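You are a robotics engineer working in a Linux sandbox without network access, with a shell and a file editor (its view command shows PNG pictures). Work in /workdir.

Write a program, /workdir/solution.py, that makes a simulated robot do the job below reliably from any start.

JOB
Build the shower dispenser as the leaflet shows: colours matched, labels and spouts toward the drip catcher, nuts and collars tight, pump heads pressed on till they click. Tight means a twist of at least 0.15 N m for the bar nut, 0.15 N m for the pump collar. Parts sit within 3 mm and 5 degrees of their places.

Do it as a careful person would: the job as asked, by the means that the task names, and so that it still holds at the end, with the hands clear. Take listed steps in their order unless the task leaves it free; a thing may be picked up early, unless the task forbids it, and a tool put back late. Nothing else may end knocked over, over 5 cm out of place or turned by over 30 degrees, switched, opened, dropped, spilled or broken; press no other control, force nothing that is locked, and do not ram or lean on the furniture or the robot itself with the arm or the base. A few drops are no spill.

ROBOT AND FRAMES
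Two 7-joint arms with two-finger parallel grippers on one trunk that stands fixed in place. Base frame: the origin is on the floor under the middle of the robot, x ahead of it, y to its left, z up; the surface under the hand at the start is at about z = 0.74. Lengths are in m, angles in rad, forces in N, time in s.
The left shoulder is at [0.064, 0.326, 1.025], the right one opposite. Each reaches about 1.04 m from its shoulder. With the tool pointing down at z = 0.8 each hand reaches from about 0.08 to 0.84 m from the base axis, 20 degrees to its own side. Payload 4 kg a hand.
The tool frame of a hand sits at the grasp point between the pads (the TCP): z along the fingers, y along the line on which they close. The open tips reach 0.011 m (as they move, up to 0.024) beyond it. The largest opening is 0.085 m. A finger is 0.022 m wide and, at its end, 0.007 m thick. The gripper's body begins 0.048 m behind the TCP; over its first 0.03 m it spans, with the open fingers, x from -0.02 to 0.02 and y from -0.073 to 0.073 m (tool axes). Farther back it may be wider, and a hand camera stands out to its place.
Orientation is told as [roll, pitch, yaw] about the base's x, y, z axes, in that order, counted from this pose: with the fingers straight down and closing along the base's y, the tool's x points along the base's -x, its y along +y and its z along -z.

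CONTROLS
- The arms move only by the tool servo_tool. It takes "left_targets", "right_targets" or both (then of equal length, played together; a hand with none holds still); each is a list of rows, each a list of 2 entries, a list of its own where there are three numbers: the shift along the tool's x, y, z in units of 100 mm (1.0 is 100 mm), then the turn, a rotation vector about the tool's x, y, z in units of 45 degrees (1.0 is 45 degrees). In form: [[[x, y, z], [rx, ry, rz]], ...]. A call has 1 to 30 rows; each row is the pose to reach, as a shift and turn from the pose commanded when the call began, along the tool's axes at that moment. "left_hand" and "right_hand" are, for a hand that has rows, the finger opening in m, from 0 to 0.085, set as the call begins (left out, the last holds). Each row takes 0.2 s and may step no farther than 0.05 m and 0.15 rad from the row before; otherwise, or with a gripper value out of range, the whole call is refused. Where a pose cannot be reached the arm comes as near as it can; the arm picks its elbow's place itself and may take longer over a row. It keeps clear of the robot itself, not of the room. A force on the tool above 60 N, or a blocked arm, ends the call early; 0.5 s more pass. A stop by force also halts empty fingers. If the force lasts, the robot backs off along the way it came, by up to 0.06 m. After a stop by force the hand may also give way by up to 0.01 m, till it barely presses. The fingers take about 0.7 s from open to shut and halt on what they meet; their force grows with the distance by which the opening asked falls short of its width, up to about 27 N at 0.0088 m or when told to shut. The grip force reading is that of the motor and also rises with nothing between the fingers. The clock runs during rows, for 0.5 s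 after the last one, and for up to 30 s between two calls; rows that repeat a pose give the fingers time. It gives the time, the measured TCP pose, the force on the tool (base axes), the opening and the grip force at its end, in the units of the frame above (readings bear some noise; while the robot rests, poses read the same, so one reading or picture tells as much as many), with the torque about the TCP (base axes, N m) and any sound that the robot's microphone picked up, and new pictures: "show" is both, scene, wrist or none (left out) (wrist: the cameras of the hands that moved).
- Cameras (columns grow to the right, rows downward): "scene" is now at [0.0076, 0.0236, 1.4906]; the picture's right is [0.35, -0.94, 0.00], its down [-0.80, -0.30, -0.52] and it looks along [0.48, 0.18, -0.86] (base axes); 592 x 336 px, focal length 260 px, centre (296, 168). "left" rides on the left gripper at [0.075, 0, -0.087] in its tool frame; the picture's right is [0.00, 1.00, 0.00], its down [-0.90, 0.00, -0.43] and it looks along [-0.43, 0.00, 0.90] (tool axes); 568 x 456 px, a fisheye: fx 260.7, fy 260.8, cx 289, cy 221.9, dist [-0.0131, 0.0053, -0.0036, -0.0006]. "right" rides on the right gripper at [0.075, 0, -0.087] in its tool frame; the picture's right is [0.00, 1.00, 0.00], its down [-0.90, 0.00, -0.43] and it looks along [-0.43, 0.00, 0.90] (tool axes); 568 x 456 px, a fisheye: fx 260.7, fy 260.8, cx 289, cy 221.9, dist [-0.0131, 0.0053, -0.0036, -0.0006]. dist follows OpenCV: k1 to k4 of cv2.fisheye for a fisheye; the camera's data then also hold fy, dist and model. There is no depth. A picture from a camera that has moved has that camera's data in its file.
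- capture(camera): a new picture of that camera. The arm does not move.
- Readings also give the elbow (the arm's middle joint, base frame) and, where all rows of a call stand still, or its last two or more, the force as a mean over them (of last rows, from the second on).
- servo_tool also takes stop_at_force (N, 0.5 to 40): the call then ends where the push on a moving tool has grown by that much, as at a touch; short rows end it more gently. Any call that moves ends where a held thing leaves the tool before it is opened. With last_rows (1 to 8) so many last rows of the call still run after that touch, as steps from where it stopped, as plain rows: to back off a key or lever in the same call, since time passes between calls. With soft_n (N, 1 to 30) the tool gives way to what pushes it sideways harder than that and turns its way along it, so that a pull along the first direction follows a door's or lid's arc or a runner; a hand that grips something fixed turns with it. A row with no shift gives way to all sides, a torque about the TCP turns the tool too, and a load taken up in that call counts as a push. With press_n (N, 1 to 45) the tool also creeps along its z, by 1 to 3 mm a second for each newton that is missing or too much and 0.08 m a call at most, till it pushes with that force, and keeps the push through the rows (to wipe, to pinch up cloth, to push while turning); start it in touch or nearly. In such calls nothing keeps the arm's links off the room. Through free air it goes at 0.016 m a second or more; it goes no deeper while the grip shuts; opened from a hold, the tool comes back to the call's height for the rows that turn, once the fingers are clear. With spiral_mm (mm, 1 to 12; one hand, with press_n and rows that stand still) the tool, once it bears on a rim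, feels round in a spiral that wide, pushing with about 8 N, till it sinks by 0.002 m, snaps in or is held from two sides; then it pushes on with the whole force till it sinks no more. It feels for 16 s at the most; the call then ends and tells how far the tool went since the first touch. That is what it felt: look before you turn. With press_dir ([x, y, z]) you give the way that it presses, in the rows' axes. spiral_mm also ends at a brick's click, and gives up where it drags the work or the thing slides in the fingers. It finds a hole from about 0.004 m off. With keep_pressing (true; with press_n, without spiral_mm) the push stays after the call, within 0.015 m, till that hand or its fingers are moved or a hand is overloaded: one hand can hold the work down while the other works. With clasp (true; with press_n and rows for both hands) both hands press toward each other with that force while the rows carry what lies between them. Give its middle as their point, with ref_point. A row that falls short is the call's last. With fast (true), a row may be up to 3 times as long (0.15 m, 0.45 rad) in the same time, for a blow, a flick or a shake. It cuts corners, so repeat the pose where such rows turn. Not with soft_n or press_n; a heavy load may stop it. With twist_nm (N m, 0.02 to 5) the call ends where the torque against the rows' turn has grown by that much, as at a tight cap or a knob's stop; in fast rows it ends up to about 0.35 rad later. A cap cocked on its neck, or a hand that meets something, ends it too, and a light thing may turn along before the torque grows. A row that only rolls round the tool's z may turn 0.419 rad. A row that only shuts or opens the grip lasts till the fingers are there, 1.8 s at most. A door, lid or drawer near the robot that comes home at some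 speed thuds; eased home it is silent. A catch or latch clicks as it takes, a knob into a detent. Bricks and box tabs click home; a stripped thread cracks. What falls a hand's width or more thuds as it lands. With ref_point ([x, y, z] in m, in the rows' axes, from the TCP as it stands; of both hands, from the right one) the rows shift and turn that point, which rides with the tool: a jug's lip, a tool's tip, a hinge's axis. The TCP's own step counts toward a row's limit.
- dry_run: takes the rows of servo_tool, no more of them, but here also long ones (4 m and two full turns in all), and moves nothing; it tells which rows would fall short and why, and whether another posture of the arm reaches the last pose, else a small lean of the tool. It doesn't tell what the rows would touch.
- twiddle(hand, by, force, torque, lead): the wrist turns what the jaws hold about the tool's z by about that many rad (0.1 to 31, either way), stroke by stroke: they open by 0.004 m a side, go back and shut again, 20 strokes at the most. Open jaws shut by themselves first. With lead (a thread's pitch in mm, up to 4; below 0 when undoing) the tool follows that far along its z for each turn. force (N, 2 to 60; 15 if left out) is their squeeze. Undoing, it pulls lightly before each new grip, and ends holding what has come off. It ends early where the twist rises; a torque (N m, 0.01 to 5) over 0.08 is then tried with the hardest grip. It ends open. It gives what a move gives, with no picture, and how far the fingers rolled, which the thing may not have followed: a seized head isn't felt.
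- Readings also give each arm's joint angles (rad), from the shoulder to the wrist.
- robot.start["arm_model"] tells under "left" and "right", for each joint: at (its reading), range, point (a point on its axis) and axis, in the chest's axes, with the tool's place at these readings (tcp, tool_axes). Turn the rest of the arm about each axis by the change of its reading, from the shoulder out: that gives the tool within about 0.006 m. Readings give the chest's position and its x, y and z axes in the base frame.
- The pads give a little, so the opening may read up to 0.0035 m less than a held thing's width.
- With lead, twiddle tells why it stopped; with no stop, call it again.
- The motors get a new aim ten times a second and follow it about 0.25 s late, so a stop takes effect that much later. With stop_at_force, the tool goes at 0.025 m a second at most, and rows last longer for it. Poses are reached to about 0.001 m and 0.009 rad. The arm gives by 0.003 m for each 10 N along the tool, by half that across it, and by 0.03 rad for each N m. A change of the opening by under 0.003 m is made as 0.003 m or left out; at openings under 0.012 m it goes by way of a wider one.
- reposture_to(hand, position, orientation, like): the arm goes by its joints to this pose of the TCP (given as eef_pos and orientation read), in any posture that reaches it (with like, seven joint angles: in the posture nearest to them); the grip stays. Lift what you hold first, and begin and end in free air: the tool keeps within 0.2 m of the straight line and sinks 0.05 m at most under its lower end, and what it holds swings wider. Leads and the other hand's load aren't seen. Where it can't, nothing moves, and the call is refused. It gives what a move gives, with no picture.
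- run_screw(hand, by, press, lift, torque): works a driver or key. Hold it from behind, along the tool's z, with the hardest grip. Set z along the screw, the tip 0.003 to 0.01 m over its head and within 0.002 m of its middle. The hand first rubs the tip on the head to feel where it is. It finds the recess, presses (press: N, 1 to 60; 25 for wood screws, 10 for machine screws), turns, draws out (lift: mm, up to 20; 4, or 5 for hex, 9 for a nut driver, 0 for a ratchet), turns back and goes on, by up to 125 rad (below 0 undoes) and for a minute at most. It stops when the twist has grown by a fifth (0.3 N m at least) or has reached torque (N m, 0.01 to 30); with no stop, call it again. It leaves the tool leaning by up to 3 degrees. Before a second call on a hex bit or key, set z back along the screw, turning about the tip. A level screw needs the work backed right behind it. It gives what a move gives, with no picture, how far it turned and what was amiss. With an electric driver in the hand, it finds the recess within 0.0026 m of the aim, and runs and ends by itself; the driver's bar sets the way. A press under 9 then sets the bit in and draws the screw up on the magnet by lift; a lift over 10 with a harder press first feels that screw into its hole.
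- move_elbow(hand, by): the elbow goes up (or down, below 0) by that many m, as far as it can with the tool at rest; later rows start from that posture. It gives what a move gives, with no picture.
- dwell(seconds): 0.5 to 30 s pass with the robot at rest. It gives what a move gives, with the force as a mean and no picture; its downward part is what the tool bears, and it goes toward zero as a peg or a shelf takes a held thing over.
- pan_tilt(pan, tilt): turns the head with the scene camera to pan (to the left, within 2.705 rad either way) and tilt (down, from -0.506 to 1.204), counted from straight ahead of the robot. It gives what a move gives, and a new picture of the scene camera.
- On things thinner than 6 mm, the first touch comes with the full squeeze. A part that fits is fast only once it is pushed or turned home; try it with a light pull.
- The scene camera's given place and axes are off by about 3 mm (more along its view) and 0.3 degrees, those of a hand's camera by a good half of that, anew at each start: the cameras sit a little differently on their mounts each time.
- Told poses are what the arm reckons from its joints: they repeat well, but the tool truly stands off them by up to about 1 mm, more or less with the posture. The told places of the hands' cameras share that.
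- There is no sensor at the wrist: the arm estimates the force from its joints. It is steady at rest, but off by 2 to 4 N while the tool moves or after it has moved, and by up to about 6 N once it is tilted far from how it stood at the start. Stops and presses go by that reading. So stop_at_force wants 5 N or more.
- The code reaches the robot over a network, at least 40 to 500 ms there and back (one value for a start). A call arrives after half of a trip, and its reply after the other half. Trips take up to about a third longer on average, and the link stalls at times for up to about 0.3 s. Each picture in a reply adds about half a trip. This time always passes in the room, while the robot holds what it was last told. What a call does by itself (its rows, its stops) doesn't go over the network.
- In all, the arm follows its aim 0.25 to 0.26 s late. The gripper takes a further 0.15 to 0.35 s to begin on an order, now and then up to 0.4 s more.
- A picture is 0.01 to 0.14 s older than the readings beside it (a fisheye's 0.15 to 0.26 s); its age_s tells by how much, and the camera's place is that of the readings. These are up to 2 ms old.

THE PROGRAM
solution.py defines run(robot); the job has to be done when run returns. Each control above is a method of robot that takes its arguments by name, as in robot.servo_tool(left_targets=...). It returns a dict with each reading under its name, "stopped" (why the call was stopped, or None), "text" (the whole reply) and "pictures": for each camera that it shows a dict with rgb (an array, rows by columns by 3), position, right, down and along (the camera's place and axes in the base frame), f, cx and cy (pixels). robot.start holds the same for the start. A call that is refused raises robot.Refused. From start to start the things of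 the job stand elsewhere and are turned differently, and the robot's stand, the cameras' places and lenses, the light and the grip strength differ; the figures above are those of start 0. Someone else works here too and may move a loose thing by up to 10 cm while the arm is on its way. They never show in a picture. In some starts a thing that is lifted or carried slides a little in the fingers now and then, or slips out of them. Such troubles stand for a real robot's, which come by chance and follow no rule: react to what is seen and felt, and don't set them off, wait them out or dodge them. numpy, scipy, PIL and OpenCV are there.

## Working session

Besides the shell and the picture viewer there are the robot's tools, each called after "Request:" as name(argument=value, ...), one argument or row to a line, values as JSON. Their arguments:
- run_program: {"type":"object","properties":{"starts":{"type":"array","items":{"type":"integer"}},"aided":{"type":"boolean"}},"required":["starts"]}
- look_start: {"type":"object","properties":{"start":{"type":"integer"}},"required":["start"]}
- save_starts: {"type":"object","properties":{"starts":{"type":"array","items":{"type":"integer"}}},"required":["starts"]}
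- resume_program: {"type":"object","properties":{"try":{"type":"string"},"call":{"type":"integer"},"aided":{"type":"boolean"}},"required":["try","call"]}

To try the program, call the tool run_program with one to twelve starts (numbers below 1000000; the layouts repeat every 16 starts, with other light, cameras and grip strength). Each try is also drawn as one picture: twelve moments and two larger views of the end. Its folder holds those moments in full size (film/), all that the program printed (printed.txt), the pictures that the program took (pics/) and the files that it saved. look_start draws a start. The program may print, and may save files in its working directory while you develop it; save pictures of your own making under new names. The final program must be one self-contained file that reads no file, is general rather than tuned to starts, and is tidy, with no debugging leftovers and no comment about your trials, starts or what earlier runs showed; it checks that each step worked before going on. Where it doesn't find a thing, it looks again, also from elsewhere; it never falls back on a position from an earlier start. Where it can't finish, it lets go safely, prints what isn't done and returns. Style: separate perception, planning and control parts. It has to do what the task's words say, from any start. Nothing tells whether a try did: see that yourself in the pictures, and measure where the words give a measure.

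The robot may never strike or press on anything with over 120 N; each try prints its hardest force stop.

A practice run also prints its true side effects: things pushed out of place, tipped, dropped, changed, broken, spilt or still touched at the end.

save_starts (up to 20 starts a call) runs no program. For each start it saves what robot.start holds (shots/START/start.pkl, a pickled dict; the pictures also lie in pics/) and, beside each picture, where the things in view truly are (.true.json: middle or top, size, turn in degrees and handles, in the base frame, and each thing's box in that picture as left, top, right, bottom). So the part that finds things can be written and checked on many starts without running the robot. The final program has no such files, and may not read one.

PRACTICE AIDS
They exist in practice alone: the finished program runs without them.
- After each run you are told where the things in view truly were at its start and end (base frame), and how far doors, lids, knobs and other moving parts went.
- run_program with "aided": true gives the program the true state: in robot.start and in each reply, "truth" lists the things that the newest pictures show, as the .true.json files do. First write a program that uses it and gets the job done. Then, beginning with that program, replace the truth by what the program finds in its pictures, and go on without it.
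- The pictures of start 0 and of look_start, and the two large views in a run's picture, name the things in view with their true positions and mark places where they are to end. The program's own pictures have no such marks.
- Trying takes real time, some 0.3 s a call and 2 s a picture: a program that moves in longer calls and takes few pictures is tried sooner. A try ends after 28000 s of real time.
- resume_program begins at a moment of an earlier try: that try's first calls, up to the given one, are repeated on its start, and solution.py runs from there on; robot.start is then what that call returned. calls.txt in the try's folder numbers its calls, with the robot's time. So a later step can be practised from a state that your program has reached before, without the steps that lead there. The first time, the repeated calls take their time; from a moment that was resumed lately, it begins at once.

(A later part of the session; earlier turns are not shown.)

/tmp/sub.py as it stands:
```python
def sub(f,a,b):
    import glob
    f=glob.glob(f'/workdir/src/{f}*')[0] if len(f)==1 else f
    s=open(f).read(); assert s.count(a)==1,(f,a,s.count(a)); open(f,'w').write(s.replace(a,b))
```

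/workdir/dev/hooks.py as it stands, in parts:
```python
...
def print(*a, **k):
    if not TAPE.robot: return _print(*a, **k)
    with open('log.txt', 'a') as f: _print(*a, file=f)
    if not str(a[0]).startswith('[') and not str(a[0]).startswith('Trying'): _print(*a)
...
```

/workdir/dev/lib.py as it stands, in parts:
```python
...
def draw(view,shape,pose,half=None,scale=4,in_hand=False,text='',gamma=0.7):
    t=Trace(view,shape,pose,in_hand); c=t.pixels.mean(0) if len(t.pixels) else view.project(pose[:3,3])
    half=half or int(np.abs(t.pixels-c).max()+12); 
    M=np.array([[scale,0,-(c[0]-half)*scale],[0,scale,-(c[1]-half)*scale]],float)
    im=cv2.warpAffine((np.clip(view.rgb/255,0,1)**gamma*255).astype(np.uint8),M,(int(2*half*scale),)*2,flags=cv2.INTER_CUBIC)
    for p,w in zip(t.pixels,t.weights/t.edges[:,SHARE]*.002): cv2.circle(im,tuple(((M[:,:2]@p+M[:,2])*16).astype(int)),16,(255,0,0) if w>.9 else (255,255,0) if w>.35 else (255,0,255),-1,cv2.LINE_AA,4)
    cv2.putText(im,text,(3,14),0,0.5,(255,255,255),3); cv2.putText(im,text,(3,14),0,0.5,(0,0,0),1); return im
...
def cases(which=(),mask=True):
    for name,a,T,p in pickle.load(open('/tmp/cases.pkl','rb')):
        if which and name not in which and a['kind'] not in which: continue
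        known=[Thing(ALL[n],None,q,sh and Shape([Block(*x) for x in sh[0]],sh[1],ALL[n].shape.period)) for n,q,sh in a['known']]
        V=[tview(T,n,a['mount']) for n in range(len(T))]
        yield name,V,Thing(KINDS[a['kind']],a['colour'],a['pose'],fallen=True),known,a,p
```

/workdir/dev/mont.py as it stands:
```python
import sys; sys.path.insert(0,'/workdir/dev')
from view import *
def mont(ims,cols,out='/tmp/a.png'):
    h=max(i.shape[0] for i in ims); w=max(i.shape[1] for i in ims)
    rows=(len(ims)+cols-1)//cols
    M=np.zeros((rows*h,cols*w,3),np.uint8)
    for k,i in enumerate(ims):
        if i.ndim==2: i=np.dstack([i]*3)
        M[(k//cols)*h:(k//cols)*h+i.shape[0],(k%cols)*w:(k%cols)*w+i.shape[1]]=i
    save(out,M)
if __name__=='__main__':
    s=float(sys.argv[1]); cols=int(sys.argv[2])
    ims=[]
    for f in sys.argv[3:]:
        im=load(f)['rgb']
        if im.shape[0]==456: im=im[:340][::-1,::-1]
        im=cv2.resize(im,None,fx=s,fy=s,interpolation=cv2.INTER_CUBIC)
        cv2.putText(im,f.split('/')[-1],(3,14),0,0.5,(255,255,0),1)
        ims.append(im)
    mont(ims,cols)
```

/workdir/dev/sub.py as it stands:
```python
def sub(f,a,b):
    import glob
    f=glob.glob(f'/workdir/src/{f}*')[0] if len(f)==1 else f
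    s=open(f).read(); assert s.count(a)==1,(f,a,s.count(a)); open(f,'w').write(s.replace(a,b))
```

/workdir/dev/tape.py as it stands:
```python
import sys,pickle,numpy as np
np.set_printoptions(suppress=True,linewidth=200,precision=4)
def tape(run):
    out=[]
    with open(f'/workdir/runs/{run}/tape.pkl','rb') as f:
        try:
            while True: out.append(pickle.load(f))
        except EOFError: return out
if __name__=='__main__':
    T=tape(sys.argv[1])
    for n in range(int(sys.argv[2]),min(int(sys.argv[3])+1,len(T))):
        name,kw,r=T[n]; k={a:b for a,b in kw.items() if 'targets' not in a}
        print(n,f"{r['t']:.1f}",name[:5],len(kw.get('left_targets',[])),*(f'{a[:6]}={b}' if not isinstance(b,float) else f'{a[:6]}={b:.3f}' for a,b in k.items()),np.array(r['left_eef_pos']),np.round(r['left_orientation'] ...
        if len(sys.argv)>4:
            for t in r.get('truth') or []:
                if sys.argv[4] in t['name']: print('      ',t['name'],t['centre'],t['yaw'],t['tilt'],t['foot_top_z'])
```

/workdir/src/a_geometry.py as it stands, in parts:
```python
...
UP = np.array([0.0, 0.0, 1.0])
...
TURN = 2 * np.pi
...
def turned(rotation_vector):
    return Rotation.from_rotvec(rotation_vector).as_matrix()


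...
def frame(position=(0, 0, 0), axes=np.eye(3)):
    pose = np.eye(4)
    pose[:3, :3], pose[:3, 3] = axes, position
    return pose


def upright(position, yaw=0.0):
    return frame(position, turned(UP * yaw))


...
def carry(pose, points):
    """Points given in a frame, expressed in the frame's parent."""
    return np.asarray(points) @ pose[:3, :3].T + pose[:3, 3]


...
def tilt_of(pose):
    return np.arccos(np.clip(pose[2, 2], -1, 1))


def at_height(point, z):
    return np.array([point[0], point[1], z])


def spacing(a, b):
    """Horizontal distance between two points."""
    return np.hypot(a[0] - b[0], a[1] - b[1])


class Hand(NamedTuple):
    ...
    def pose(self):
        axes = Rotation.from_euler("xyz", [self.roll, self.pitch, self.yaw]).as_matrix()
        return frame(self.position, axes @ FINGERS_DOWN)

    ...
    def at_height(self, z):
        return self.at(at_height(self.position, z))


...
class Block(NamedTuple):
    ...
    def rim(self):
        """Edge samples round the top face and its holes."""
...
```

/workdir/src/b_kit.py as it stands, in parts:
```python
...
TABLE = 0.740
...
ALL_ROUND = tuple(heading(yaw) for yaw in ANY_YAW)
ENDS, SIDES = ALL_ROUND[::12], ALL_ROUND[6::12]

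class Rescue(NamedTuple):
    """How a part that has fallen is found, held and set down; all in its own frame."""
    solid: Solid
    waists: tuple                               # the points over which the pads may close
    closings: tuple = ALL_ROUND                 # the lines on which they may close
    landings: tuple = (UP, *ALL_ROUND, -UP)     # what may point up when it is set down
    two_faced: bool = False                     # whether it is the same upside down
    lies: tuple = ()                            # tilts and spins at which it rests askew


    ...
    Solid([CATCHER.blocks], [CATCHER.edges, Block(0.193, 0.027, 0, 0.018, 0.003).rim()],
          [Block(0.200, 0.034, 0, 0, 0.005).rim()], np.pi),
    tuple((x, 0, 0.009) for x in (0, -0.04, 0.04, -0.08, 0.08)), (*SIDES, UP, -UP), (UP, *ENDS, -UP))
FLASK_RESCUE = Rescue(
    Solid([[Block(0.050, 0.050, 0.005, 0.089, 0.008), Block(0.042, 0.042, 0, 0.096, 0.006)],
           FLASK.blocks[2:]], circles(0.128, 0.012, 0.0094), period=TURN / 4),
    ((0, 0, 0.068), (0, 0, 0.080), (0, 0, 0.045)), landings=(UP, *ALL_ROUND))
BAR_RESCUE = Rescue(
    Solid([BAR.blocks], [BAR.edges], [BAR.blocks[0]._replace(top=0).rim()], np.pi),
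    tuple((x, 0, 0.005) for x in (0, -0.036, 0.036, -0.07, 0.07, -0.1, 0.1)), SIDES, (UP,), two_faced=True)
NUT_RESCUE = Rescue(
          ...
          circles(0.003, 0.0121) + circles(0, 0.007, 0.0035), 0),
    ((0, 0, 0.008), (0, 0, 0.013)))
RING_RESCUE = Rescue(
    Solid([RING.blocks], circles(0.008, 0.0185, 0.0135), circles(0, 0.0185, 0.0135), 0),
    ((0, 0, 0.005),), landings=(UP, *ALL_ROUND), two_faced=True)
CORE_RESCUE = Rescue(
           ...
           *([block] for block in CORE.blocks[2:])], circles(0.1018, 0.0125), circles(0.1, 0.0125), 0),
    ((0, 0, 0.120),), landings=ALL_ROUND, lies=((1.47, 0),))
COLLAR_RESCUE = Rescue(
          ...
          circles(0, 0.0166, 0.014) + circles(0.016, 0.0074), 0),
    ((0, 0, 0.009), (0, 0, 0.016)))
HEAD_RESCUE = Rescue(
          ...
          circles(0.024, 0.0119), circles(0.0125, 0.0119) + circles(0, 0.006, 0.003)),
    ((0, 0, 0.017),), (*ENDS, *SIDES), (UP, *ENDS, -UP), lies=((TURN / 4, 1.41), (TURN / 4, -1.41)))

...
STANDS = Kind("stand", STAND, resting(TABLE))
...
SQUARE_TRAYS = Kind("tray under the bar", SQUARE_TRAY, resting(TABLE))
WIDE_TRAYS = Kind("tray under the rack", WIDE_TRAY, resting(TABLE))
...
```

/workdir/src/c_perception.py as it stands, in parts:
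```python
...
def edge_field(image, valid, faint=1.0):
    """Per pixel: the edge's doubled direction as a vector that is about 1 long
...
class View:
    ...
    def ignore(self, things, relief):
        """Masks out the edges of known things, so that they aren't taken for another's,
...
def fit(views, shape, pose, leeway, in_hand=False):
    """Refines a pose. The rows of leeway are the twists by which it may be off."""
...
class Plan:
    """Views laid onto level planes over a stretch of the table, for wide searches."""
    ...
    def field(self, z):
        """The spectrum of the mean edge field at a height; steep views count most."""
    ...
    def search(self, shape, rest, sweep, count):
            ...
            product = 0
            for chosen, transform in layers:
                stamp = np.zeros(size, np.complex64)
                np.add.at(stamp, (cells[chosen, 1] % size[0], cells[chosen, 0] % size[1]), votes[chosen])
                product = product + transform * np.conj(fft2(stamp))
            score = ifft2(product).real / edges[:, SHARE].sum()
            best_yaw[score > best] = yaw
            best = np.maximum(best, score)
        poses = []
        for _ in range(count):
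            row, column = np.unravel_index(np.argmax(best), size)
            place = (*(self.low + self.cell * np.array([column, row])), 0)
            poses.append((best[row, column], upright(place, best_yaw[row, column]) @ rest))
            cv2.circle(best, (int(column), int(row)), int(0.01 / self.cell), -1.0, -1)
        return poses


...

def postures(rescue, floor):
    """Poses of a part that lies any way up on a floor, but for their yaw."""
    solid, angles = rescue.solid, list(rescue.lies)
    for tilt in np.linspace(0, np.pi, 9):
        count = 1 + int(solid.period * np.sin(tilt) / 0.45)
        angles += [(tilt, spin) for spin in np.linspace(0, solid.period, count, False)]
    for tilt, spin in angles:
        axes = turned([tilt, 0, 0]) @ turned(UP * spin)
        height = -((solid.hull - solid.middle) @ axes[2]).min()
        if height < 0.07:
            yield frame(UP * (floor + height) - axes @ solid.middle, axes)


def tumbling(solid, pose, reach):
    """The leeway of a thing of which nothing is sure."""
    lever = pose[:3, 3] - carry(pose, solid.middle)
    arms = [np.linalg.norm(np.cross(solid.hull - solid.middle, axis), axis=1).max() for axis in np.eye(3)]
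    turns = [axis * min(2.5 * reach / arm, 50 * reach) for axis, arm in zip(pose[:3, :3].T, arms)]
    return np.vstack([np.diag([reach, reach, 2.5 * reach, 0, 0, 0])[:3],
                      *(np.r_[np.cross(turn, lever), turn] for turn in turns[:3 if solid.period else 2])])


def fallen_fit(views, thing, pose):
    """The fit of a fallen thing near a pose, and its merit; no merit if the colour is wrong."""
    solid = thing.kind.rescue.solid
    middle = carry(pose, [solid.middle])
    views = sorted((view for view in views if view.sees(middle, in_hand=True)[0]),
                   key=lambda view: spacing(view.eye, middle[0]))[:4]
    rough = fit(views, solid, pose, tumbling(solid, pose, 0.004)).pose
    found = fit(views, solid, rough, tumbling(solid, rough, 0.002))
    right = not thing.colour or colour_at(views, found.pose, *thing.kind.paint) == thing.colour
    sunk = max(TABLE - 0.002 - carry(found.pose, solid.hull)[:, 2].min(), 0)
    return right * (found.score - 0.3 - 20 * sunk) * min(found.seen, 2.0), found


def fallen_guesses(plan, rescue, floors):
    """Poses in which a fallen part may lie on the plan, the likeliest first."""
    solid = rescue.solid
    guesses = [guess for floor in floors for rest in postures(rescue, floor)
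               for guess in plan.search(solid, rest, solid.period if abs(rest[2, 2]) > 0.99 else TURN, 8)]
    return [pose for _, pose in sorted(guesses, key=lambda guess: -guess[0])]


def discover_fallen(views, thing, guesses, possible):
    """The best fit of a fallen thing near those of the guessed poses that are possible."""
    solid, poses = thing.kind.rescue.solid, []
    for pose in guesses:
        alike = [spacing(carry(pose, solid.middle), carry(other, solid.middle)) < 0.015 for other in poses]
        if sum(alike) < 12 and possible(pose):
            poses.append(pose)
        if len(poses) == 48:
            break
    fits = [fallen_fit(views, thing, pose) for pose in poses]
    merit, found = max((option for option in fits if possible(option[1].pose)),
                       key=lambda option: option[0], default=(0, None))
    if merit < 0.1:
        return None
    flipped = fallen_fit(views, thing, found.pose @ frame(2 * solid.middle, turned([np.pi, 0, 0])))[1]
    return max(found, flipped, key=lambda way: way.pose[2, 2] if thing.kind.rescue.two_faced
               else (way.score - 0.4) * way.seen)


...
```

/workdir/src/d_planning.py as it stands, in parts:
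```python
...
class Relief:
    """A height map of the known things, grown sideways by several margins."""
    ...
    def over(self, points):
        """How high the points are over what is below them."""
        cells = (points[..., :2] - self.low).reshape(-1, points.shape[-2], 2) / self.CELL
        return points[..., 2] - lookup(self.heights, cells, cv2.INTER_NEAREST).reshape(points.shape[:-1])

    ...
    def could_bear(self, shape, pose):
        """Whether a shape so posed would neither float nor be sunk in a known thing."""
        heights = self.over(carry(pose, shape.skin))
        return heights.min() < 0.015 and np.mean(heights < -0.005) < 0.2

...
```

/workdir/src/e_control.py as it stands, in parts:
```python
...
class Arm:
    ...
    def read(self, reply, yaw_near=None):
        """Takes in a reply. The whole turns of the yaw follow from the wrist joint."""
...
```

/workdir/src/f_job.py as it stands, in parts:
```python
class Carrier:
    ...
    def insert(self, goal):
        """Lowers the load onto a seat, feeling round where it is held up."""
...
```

View /tmp/a.png

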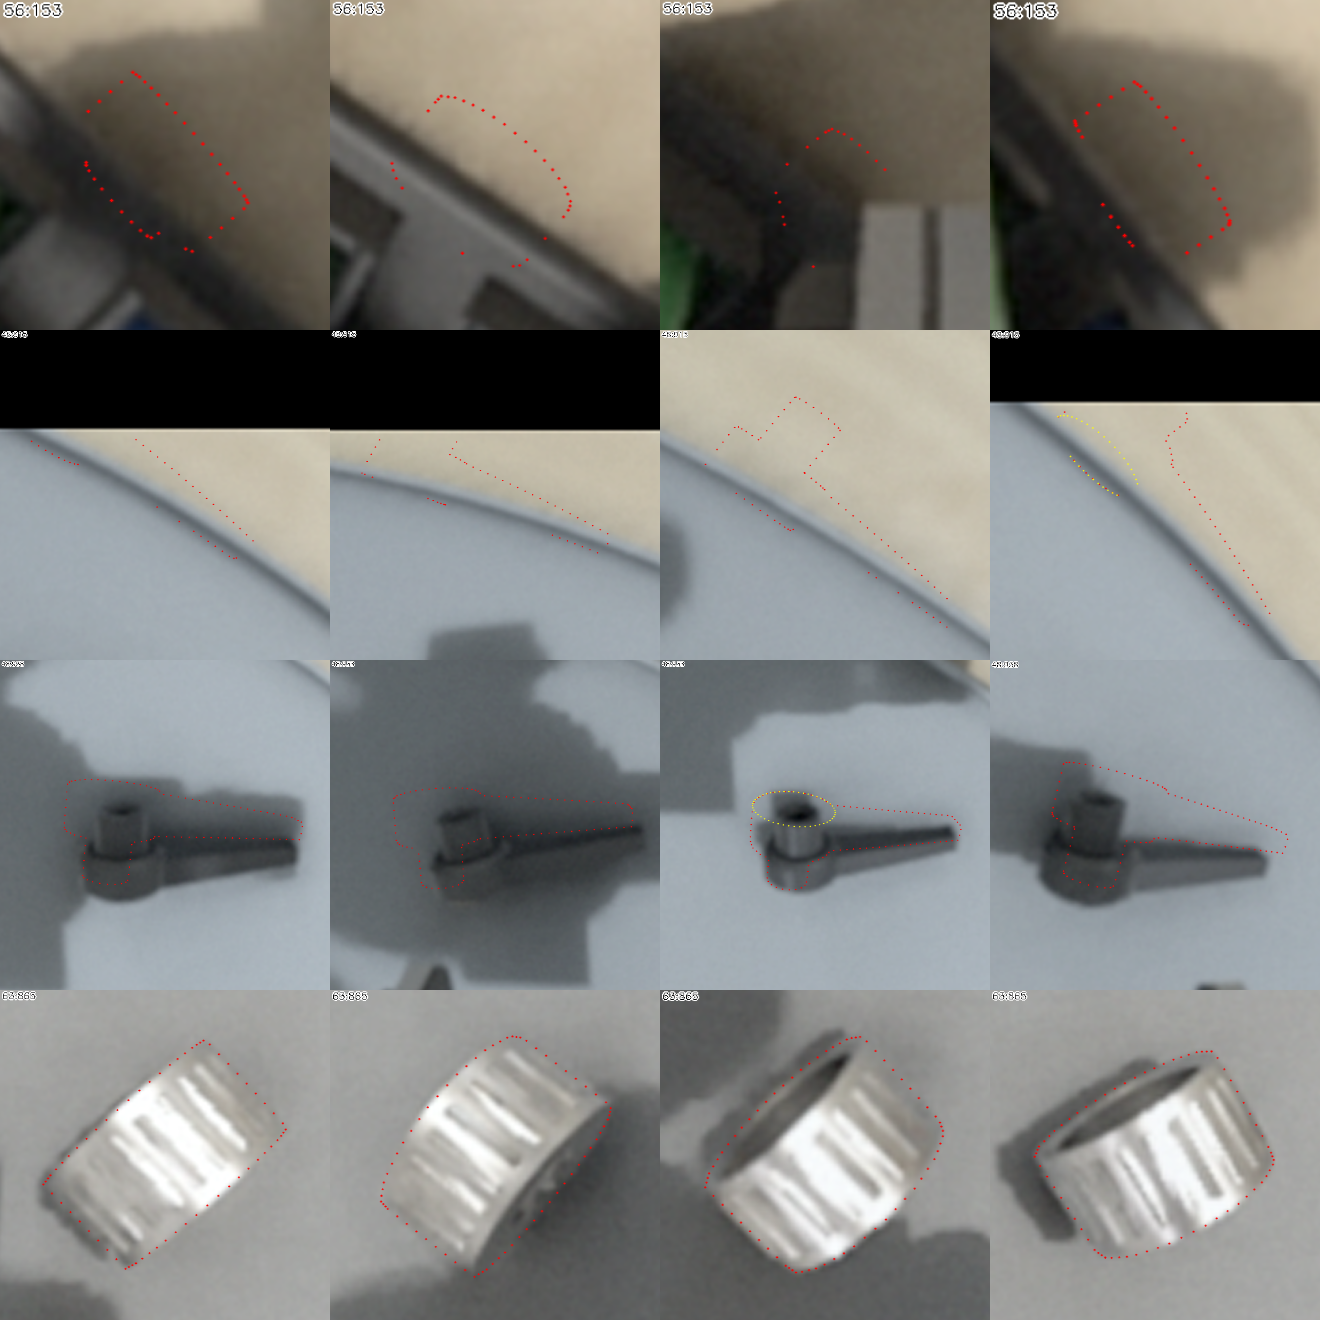

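```bash
cd /workdir && cat > /tmp/b3.py <<'E'
from lib import *
cv2.setNumThreads(1)
W=['56:358','57:385','57:551','63:357','63:498','56:802','48:870','48:971','48:915','48:938','57:182','56:140','56:153','57:683','63:613','48:139','63:865','56:241','48:715']
ims=[]
for k,(name,V,t,known,a,p) in enumerate(cases(W)):
    relief=Relief(known); T=[k for k in known if k.kind in (WIDE_TRAYS,SQUARE_TRAYS,STANDS)]
    back=0.03+max(carry(k.pose,k.shape.hull)[:,0].max() for k in T); front=min(carry(k.pose,k.shape.hull)[:,0].min() for k in T)-.09
    for v in V: v.ignore(known,relief)
    sol=t.kind.rescue.solid; out=[]
    low=np.maximum(a['low'][:2],(front,-9)); high=np.minimum(a['high'][:2],(back,9))
    for faint,steep,sig in ((6,4,5),(12,4,5),(12,1,5),(20,4,5),(12,4,3.5)):
        P=Plan(V,low,high,0.002,steep,faint); F=ifft2(P.field(0.752))[:len(P.ys),:len(P.xs)]
        B=lambda x:cv2.GaussianBlur(x.astype(np.float32),(0,0),sig)
        C=B(abs(F))-np.hypot(B(F.real),B(F.imag)); C0=C.copy(); pk=[]
        for i in range(15):
            r,c=np.unravel_index(C.argmax(),C.shape); pk.append((C[r,c],P.low+.002*np.array([c,r]))); cv2.circle(C,(int(c),int(r)),10,0,-1)
        h=[(i,round(float(s),2),int(1000*spacing(q,p))) for i,(s,q) in enumerate(pk) if spacing(q,p)<(.05 if 'core' in t.kind.name else .03)][:1]
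        out.append((*h[0],round(float(pk[h[0][0]==0][0]),2)) if h else None)
        if (faint,steep,sig)==(12,4,5):
            im=np.ascontiguousarray(np.dstack([np.clip(C0*1000,0,255).astype(np.uint8).T[::-1,::-1]]*3)); im=cv2.resize(im,None,fx=2,fy=2); cv2.circle(im,(int((P.ys[-1]-p[1])*1000),int((P.xs[-1]-p[0])*1000)),30,(255,0,0)); cv2.putText(im,name,(3,14),0,.5,(255,255,0)); ims.append(cv2.resize(im,(300,300)))
    print(name,t.kind.name,out,flush=True)
__import__('mont').mont(ims,5)
E
dev/py /tmp/b3.py
```

```text
56:358 pump core [(0, 0.25, 37, 0.22), (0, 0.21, 34, 0.19), (0, 0.2, 35, 0.18), (0, 0.17, 42, 0.15), (0, 0.24, 28, 0.19)]
57:385 pump core [(3, 0.18, 36, 0.22), (2, 0.16, 39, 0.19), (2, 0.16, 38, 0.18), (2, 0.14, 39, 0.15), (3, 0.16, 45, 0.19)]
57:551 pump core [None, None, None, None, None]
63:357 pump core [(10, 0.15, 30, 0.27), None, None, None, None]
63:498 pump core [(9, 0.13, 28, 0.25), None, None, None, None]
56:802 pump head [(2, 0.2, 19, 0.24), (3, 0.17, 19, 0.21), (3, 0.16, 19, 0.2), (3, 0.13, 19, 0.19), (3, 0.17, 21, 0.28)]
56:140 nut [(2, 0.19, 4, 0.2), (1, 0.17, 4, 0.17), (1, 0.15, 5, 0.16), (1, 0.14, 4, 0.14), (0, 0.19, 8, 0.16)]
56:153 nut [(0, 0.18, 8, 0.14), (0, 0.15, 8, 0.11), (0, 0.15, 8, 0.11), (0, 0.12, 10, 0.1), (0, 0.17, 10, 0.13)]
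57:683 collar [(0, 0.23, 13, 0.23), (0, 0.22, 12, 0.2), (0, 0.2, 10, 0.18), (0, 0.21, 12, 0.19), (0, 0.24, 14, 0.21)]
63:613 collar [(3, 0.18, 14, 0.23), (2, 0.16, 12, 0.19), (2, 0.16, 12, 0.2), (2, 0.13, 11, 0.16), (2, 0.17, 18, 0.19)]
48:715 collar [(1, 0.23, 17, 0.24), (1, 0.19, 15, 0.21), (3, 0.16, 18, 0.19), (1, 0.15, 9, 0.17), (0, 0.2, 19, 0.19)]
48:870 pump head [(1, 0.23, 27, 0.25), (1, 0.2, 27, 0.23), (2, 0.19, 26, 0.2), (1, 0.16, 27, 0.2), (6, 0.15, 15, 0.28)]
48:915 pump head [(1, 0.21, 21, 0.24), (1, 0.18, 21, 0.19), (1, 0.17, 21, 0.18), (0, 0.15, 22, 0.15), (0, 0.22, 29, 0.19)]
48:938 pump head [(1, 0.15, 19, 0.15), (1, 0.12, 21, 0.12), (0, 0.13, 21, 0.13), (1, 0.08, 23, 0.09), (0, 0.13, 18, 0.12)]
48:971 pump head [(1, 0.26, 10, 0.32), (1, 0.23, 8, 0.27), (1, 0.22, 6, 0.25), (1, 0.18, 6, 0.21), (1, 0.24, 4, 0.3)]
56:241 ring [None, None, None, None, None]
57:182 nut [None, (11, 0.08, 8, 0.17), (12, 0.08, 8, 0.17), (7, 0.08, 8, 0.13), None]
48:139 nut [(3, 0.18, 9, 0.24), (3, 0.16, 9, 0.22), (3, 0.15, 6, 0.19), (3, 0.13, 10, 0.19), (3, 0.16, 5, 0.28)]
63:865 collar [(0, 0.16, 6, 0.16), (0, 0.14, 6, 0.12), (0, 0.14, 6, 0.12), (0, 0.12, 6, 0.1), (1, 0.15, 5, 0.15)]
```

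View /tmp/a.png

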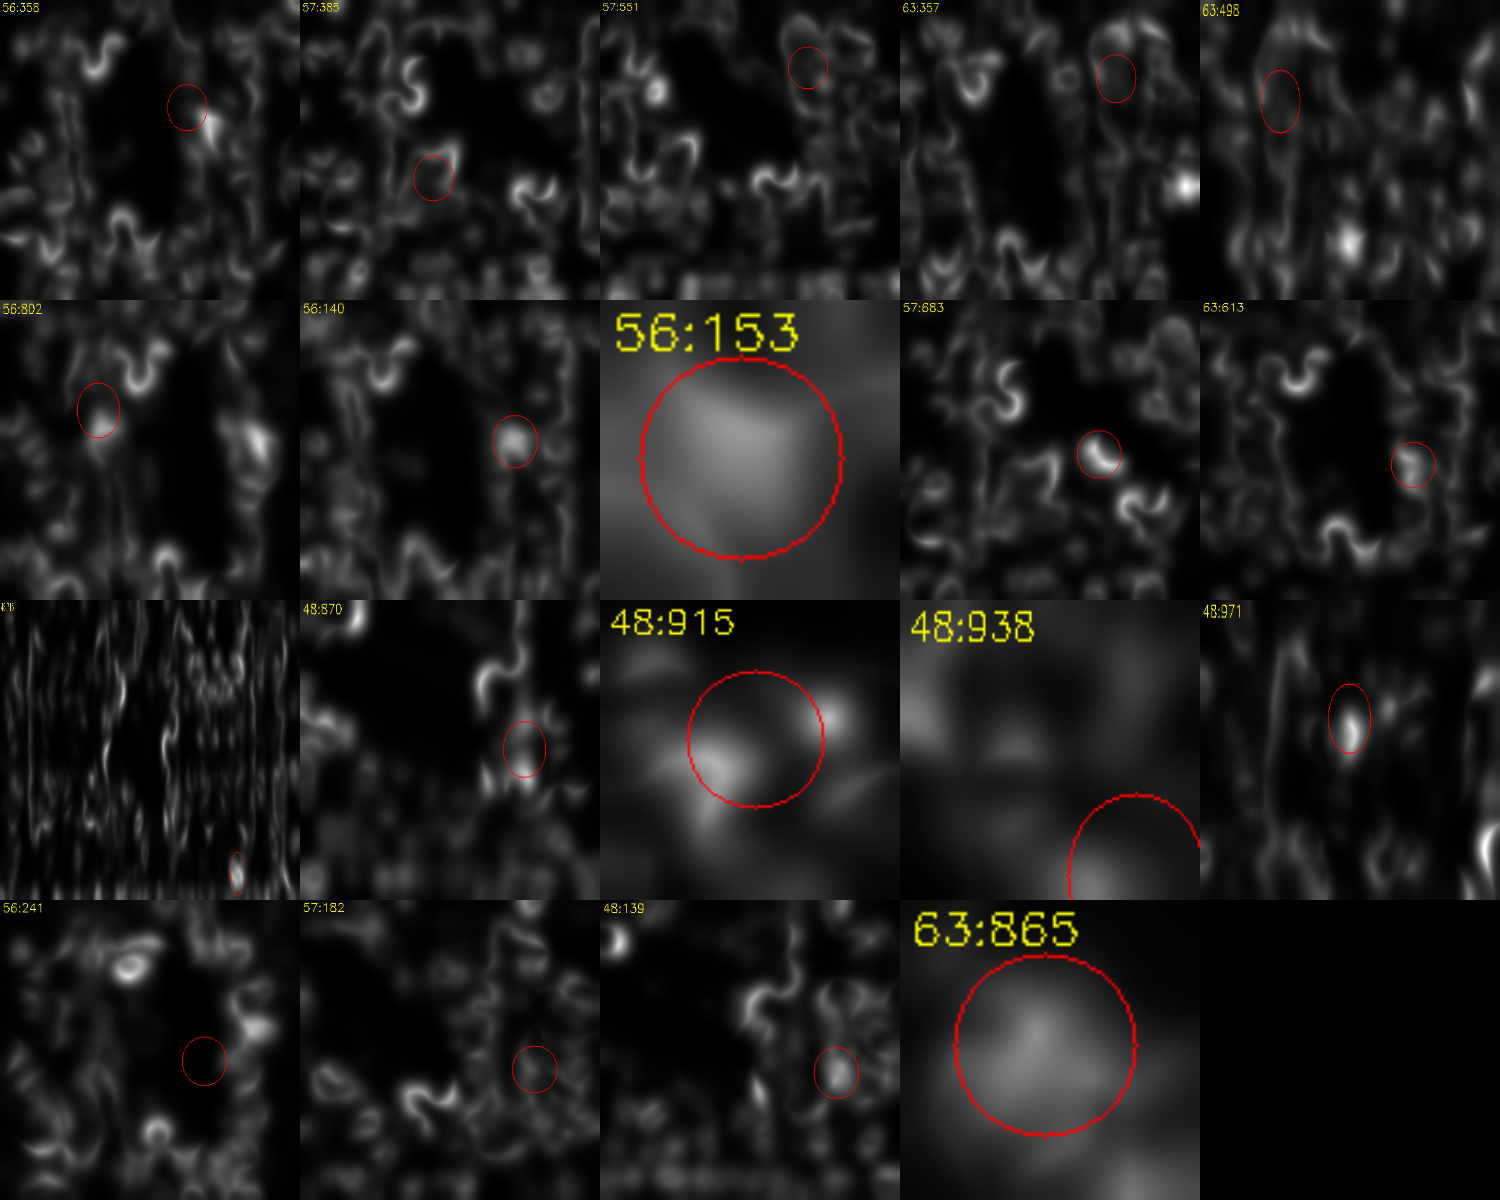

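```bash
cd /workdir && cat > /tmp/e3.py <<'E'
from sub import sub
sub('b','''class Rescue(NamedTuple):
    """How a part that has fallen is found, held and set down; all in its own frame."""
    solid: Solid
''','''def any_way(period):
    """Tilts and spins that cover all the ways in which a part may lie."""
    return tuple((tilt, spin) for tilt in np.linspace(0, np.pi, 9)
                 for spin in np.linspace(0, period, 1 + int(period * np.sin(tilt) / 0.45), False))


class Rescue(NamedTuple):
    """How a part that has fallen is found, held and set down; all in its own frame."""
    solid: Solid
    lies: tuple                                 # the tilts and spins at which it may lie
''')
sub('b','''    lies: tuple = ()                            # tilts and spins at which it rests askew
''','')
sub('b','''.rim()], np.pi),
    tuple((x, 0, 0.009)''','''.rim()], np.pi),
    any_way(np.pi), tuple((x, 0, 0.009)''')
sub('b','''-0.08, 0.08)), (*SIDES, UP, -UP), (UP''','''-0.08, 0.08)),
    (*SIDES, UP, -UP), (UP''')
sub('b','''    ((0, 0, 0.068), (0, 0, 0.080)''','''    any_way(TURN / 4), ((0, 0, 0.068), (0, 0, 0.080)''')
sub('b','''    tuple((x, 0, 0.005) for x in (0, -0.036, 0.036, -0.07, 0.07, -0.1, 0.1)), SIDES''','''    any_way(np.pi), tuple((x, 0, 0.005) for x in (0, -0.036, 0.036, -0.07, 0.07, -0.1, 0.1)),
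    SIDES''')
sub('b','''    ((0, 0, 0.008), (0, 0, 0.013)))''','''    any_way(0), ((0, 0, 0.008), (0, 0, 0.013)))''')
sub('b','''    ((0, 0, 0.005),), landings''','''    any_way(0)[:5], ((0, 0, 0.005),), landings''')
sub('b','''    ((0, 0, 0.120),), landings=ALL_ROUND, lies=((1.47, 0),))''','''    tuple((tilt, 0) for tilt in (0, 0.4, 0.8, 1.1, 1.3, 1.47, 1.65, 1.85, 2.1)),
    ((0, 0, 0.120),), landings=ALL_ROUND)''')
sub('b','''    ((0, 0, 0.009), (0, 0, 0.016)))''','''    any_way(0), ((0, 0, 0.009), (0, 0, 0.016)))''')
sub('b','''    ((0, 0, 0.017),), (*ENDS, *SIDES), (UP, *ENDS, -UP), lies=((TURN / 4, 1.41), (TURN / 4, -1.41)))''','''    ((0.3, 0), (0, 0), (np.pi, 0), *product((0.8, TURN / 4, 2.35), (1.41, -1.41))),
    ((0, 0, 0.017),), (*ENDS, *SIDES), (UP, *ENDS, -UP))''')
s=open('/workdir/src/c_perception.py').read()
i=s.index('def postures('); j=s.index('def tumbling(')
s=s[:i]+'''def postures(rescue, floor):
    """Poses of a part that lies any way up on a floor, but for their yaw."""
    solid = rescue.solid
    for tilt, spin in rescue.lies:
        axes = turned([tilt, 0, 0]) @ turned(UP * spin)
        height = -((solid.hull - solid.middle) @ axes[2]).min()
        if height < 0.07:
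            yield frame(UP * (floor + height) - axes @ solid.middle, axes)


def sweep_of(solid, pose):
    """The turn about the vertical after which a posed solid looks the same."""
    return solid.period if abs(pose[2, 2]) > 0.999 else TURN


'''+s[j:]
i=s.index('def fallen_guesses('); j=s.index('def discover_fallen(')
s=s[:i]+'''def matched_guesses(plan, rescue, floors):
    """Poses in which a fallen part's outline matches the plan, the likeliest first."""
    guesses = [guess for floor in floors for rest in postures(rescue, floor)
               for guess in plan.search(rescue.solid, rest, sweep_of(rescue.solid, rest), 8)]
    return [pose for _, pose in sorted(guesses, key=lambda guess: -guess[0])]


def spun_guesses(views, rescue, place):
    """The likeliest of all the poses in which a small part may lie at a place."""
    views, fits = sorted(views, key=lambda view: spacing(view.eye, place))[:2], []
    for rest in postures(rescue, place[2]):
        centred = frame(-at_height(carry(rest, rescue.waists[0]), 0)) @ rest
        for yaw in np.arange(0, sweep_of(rescue.solid, rest) or 0.1, TURN / 12):
            fits.append(fit(views, rescue.solid, upright(at_height(place, 0), yaw) @ centred,
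                            np.diag([0.014, 0.014, 0, 0, 0, 0.27])[[0, 1, 5]]))
    return [found.pose for found in sorted(fits, key=lambda found: -merit_of(found))[:4]]


'''+s[j:]
open('/workdir/src/c_perception.py','w').write(s)
sub('c','''def fallen_fit(views, thing, pose):''','''def merit_of(found):
    """How much speaks for a fit: a good match counts more where more of it is seen."""
    return (found.score - 0.3) * min(found.seen, 2.0)


def fallen_fit(views, thing, pose):''')
sub('c','''    sunk = max(TABLE - 0.002 - carry(found.pose, solid.hull)[:, 2].min(), 0)
    return right * (found.score - 0.3 - 20 * sunk) * min(found.seen, 2.0), found''','''    sunk = max(TABLE - 0.002 - carry(found.pose, solid.hull)[:, 2].min(), 0)
    return right * merit_of(found._replace(score=found.score - 20 * sunk)), found''')
sub('c','''        poses = []
        for _ in range(count):
            row, column = np.unravel_index(np.argmax(best), size)
            place = (*(self.low + self.cell * np.array([column, row])), 0)
            poses.append((best[row, column], upright(place, best_yaw[row, column]) @ rest))
            cv2.circle(best, (int(column), int(row)), int(0.01 / self.cell), -1.0, -1)
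        return poses
''','''        return [(best[cell], upright(place, best_yaw[cell]) @ rest)
                for cell, place in self.peaks(best, count, 0.01)]

    def knots(self, z, count):
        """The places where edges of all directions crowd together."""
        field = ifft2(self.field(z))
        total, real, imaginary = (cv2.GaussianBlur(part.astype(np.float32), (0, 0), 0.01 / self.cell)
                                  for part in (np.abs(field), field.real, field.imag))
        return [place for _, place in self.peaks(total - np.hypot(real, imaginary), count, 0.025)]

    def peaks(self, scores, count, apart):
        """The cells and places of the highest scores that lie some way apart."""
        scores = scores.copy()
        for _ in range(count):
            row, column = np.unravel_index(np.argmax(scores), self.size)
            yield (row, column), np.r_[self.low + self.cell * np.array([column, row]), 0]
            cv2.circle(scores, (int(column), int(row)), int(apart / self.cell), -1.0, -1)
''')
E
dev/py /tmp/e3.py; cat > /tmp/b1.py <<'E'
from lib import *
import os
FA=float(os.environ.get('FA',1))
def search(V,t,known,a):
    relief=Relief(known); T=[k for k in known if k.kind in (WIDE_TRAYS,SQUARE_TRAYS,STANDS)]
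    back=0.03+max(carry(k.pose,k.shape.hull)[:,0].max() for k in T); front=min(carry(k.pose,k.shape.hull)[:,0].min() for k in T)-.09
    low=np.maximum(a['low'][:2],(front,-9)); high=np.minimum(a['high'][:2],(back,9))
    if high[0]-low[0]<.03: return None,[],None
    for v in V:
        v.ignore(known,relief); v.edges=edge_field(v.rgb,v.beside_hand,FA)
    sol=t.kind.rescue.solid
    possible=lambda pose: carry(pose,sol.middle)[0]<back and relief.could_bear(t.shape,pose)
    plan=Plan(V,low,high,0.002,5,10)
    G=matched_guesses(plan,t.kind.rescue,a['floors']); S=[]
    if sol.radius<.04:
        for q in plan.knots(a['floors'][0]+.006,5 if len(V)>4 else 2):
            q[2]=-relief.over(q[None])[0]
            S+=spun_guesses(V,t.kind.rescue,q)
    return discover_fallen(V,t,[t.pose]+S+G,possible),S+G,possible
if __name__=='__main__':
  cv2.setNumThreads(1)
  for k,(name,V,t,known,a,p) in enumerate(cases(sys.argv[2:])):
    if sys.argv[1]!='a' and k%2!=int(sys.argv[1]): continue
    t0=time.time(); f,G,poss=search(V,t,known,a); sol=t.kind.rescue.solid
    rank=p and [i for i,g in enumerate(g for g in G[:300] if poss(g)) if spacing(carry(g,sol.middle),p)<.012][:2]
    m=f and carry(f.pose,sol.middle)
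    print(name,len(V),t.kind.name[-4:],p,rank,'->',f and f'{np.round(m,3)} tilt {np.degrees(tilt_of(f.pose)):.0f} score {f.score:.2f} seen {f.seen:.2f}', 'OK' if (f and p and spacing(m,p)<.012) or not(f or p) else 'BAD',f'{time.time()-t0:.0f}s',flush=True)
E
export OMP_NUM_THREADS=1 OPENBLAS_NUM_THREADS=1; (dev/py /tmp/b1.py 0 > /tmp/o0 2>&1 & dev/py /tmp/b1.py 1 > /tmp/o1 2>&1; wait); cat /tmp/o0 /tmp/o1 | sort -k3,3 | tee /tmp/r1
```

```text
48:341 9 core None None -> [0.466 0.274 0.777] tilt 104 score 0.44 seen 1.22 BAD 13s
48:348 4 core None None -> [0.475 0.277 0.785] tilt 56 score 0.41 seen 1.12 BAD 6s
48:401 9 core (0.546, -0.049) [] -> None BAD 11s
48:405 4 core (0.546, -0.049) [] -> None BAD 5s
56:358 9 core (0.432, 0.122) [2, 3] -> [0.433 0.122 0.749] tilt 83 score 0.63 seen 1.41 OK 14s
56:373 4 core None None -> None OK 6s
56:514 9 core (0.355, 0.068) [0, 3] -> [0.357 0.069 0.749] tilt 85 score 0.68 seen 1.41 OK 16s
56:527 4 core (0.355, 0.068) [0, 1] -> [0.356 0.068 0.749] tilt 83 score 0.70 seen 1.36 OK 6s
57:385 9 core (0.375, 0.339) [8] -> [0.375 0.339 0.761] tilt 103 score 0.60 seen 1.34 OK 14s
57:551 9 core (0.515, 0.14) [14, 24] -> [0.516 0.14  0.748] tilt 85 score 0.62 seen 1.42 OK 15s
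63:357 9 core (0.612, 0.069) [4, 7] -> [0.611 0.068 0.75 ] tilt 84 score 0.64 seen 1.31 OK 14s
63:372 4 core None None -> None OK 2s
63:498 9 core (0.612, 0.069) [28] -> [0.61  0.068 0.748] tilt 85 score 0.65 seen 1.31 OK 12s
48:1148 9 head None None -> [ 0.49  -0.092  0.752] tilt 86 score 0.62 seen 1.54 BAD 20s
48:1163 4 head None None -> None OK 9s
48:870 9 head (0.348, 0.106) [4, 5] -> [0.347 0.106 0.75 ] tilt 173 score 0.64 seen 1.96 OK 19s
48:885 4 head (0.348, 0.106) [0, 3] -> [0.349 0.106 0.751] tilt 172 score 0.71 seen 1.98 OK 10s
48:915 4 head (0.51, 0.6) [3, 4] -> [0.511 0.601 0.755] tilt 61 score 0.44 seen 1.80 OK 10s
48:938 4 head (0.51, 0.6) [0, 1] -> [0.514 0.595 0.752] tilt 36 score 0.54 seen 1.78 OK 10s
48:971 9 head (0.51, 0.6) [] -> [0.507 0.578 0.75 ] tilt 90 score 0.56 seen 1.54 BAD 22s
56:802 9 head (0.45, 0.315) [12, 13] -> [0.451 0.316 0.751] tilt 176 score 0.65 seen 1.95 OK 23s
48:462 9 llar None None -> [0.429 0.18  0.765] tilt 81 score 0.47 seen 1.85 BAD 15s
48:715 39 llar (0.243, -0.146) [4, 5] -> [ 0.244 -0.146  0.756] tilt 87 score 0.52 seen 3.25 OK 39s
48:730 4 llar (0.243, -0.146) [0, 1] -> [ 0.244 -0.146  0.757] tilt 90 score 0.63 seen 2.28 OK 8s
48:788 4 llar (0.459, 0.604) [0, 1] -> [0.46  0.604 0.761] tilt 90 score 0.60 seen 2.28 OK 8s
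57:683 9 llar (0.419, 0.249) [0, 1] -> [0.418 0.247 0.773] tilt 10 score 0.75 seen 2.48 OK 15s
57:687 4 llar None None -> None OK 5s
63:613 9 llar (0.493, 0.126) [12, 13] -> [0.38  0.167 0.763] tilt 122 score 0.42 seen 3.11 BAD 18s
63:635 9 llar (0.493, 0.126) [] -> [0.492 0.212 0.867] tilt 23 score 0.49 seen 2.57 BAD 18s
63:639 4 llar None None -> None OK 6s
63:695 4 llar (0.556, 0.576) [0, 1] -> [0.556 0.576 0.761] tilt 90 score 0.64 seen 2.28 OK 8s
63:806 4 llar (0.52, 0.47) [0, 1] -> [0.52  0.47  0.761] tilt 90 score 0.53 seen 1.85 OK 9s
63:865 4 llar (0.518, 0.47) [0, 1] -> [0.517 0.469 0.761] tilt 90 score 0.54 seen 1.85 OK 8s
63:923 4 llar (0.52, 0.468) [0, 1] -> [0.519 0.467 0.761] tilt 90 score 0.58 seen 1.85 OK 9s
48:139 9 nut (0.336, 0.054) [12, 13] -> [0.337 0.053 0.758] tilt 5 score 0.88 seen 2.02 OK 13s
56:140 9 nut (0.41, 0.087) [4, 5] -> [0.412 0.088 0.75 ] tilt 92 score 0.62 seen 1.97 OK 15s
56:153 4 nut (0.41, 0.087) [0, 1] -> [0.414 0.086 0.749] tilt 3 score 0.39 seen 2.99 OK 8s
56:166 9 nut (0.41, 0.087) [0, 1] -> [0.412 0.088 0.752] tilt 91 score 0.62 seen 2.05 OK 14s
56:170 4 nut None None -> None OK 6s
57:182 9 nut (0.395, 0.055) [34] -> [0.395 0.056 0.769] tilt 6 score 0.77 seen 2.13 OK 12s
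57:197 4 nut (0.395, 0.055) [0, 1] -> [0.396 0.056 0.769] tilt 2 score 0.75 seen 2.50 OK 7s
56:241 9 ring (0.373, 0.158) [18, 19] -> [0.375 0.158 0.862] tilt 6 score 0.79 seen 2.86 OK 12s
```

```bash
cd /workdir && cat > /tmp/t63.py <<'E'
from lib import *
sys.path.insert(0,'/tmp'); from b1 import search
ims=[]; C={c[0]:c for c in cases(['56:140','56:153','48:915','48:938','63:613'])}
pose=search(*C['56:140'][1:5])[0].pose
for name in ['56:153','48:915','48:938','63:613']:
    _,V,t,known,a,p=C[name]; sol=t.kind.rescue.solid
    f,G,poss=search(V,t,known,a)
    G=[pose] if name=='56:153' else [g for g in G if spacing(carry(g,sol.middle),p)<.03][:14]
    F=[fallen_fit(V,t,g) for g in G]
    print(name,[f'{m:.2f} {f.score:.2f} {np.degrees(tilt_of(f.pose)):.0f} {poss(f.pose):d}' for m,f in F])
    f=max((x for x in F if name=='63:613' or 75<np.degrees(tilt_of(x[1].pose))<105),key=lambda x:x[0])[1]
    for v in sorted(V,key=lambda v:spacing(v.eye,p))[:4]:
        im=draw(v,sol,f.pose,scale=6,text=name); ims.append(cv2.resize(im,(330,330),interpolation=cv2.INTER_AREA))
__import__('mont').mont(ims,4)
E
dev/py /tmp/t63.py
```

```text
56:153 ['0.50 0.55 91 1']
48:915 ['-0.07 0.26 4 1', '-0.11 0.23 14 1', '-0.13 0.23 84 1', '-0.19 0.21 2 1', '0.22 0.42 90 1', '0.18 0.40 44 1', '0.17 0.41 87 1', '0.12 0.36 124 1', '0.25 0.44 61 1', '0.18 0.40 12 1', '0.06 0.34 2 1', '0.07 0.34 46 1', '0.06 0.33 137 1', '0.02 0.31 174 1']
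48:938 ['0.39 0.51 37 1', '0.31 0.46 173 1', '0.37 0.52 18 1', '0.29 0.50 43 1', '0.20 0.42 53 1', '0.42 0.54 36 1', '0.19 0.39 161 1', '0.02 0.31 24 1', '0.13 0.37 137 1', '-0.16 0.20 4 1', '0.11 0.37 56 1', '0.15 0.40 127 1', '0.22 0.41 124 1', '-0.12 0.23 127 1']Traceback (most recent call last):
  File "/tmp/t63.py", line 11, in <module>
    f=max((x for x in F if name=='63:613' or 75<np.degrees(tilt_of(x[1].pose))<105),key=lambda x:x[0])[1]
      ~~~^^^^^^^^^^^^^^^^^^^^^^^^^^^^^^^^^^^^^^^^^^^^^^^^^^^^^^^^^^^^^^^^^^^^^^^^^^^^^^^^^^^^^^^^^^^^^
ValueError: max() iterable argument is empty
```

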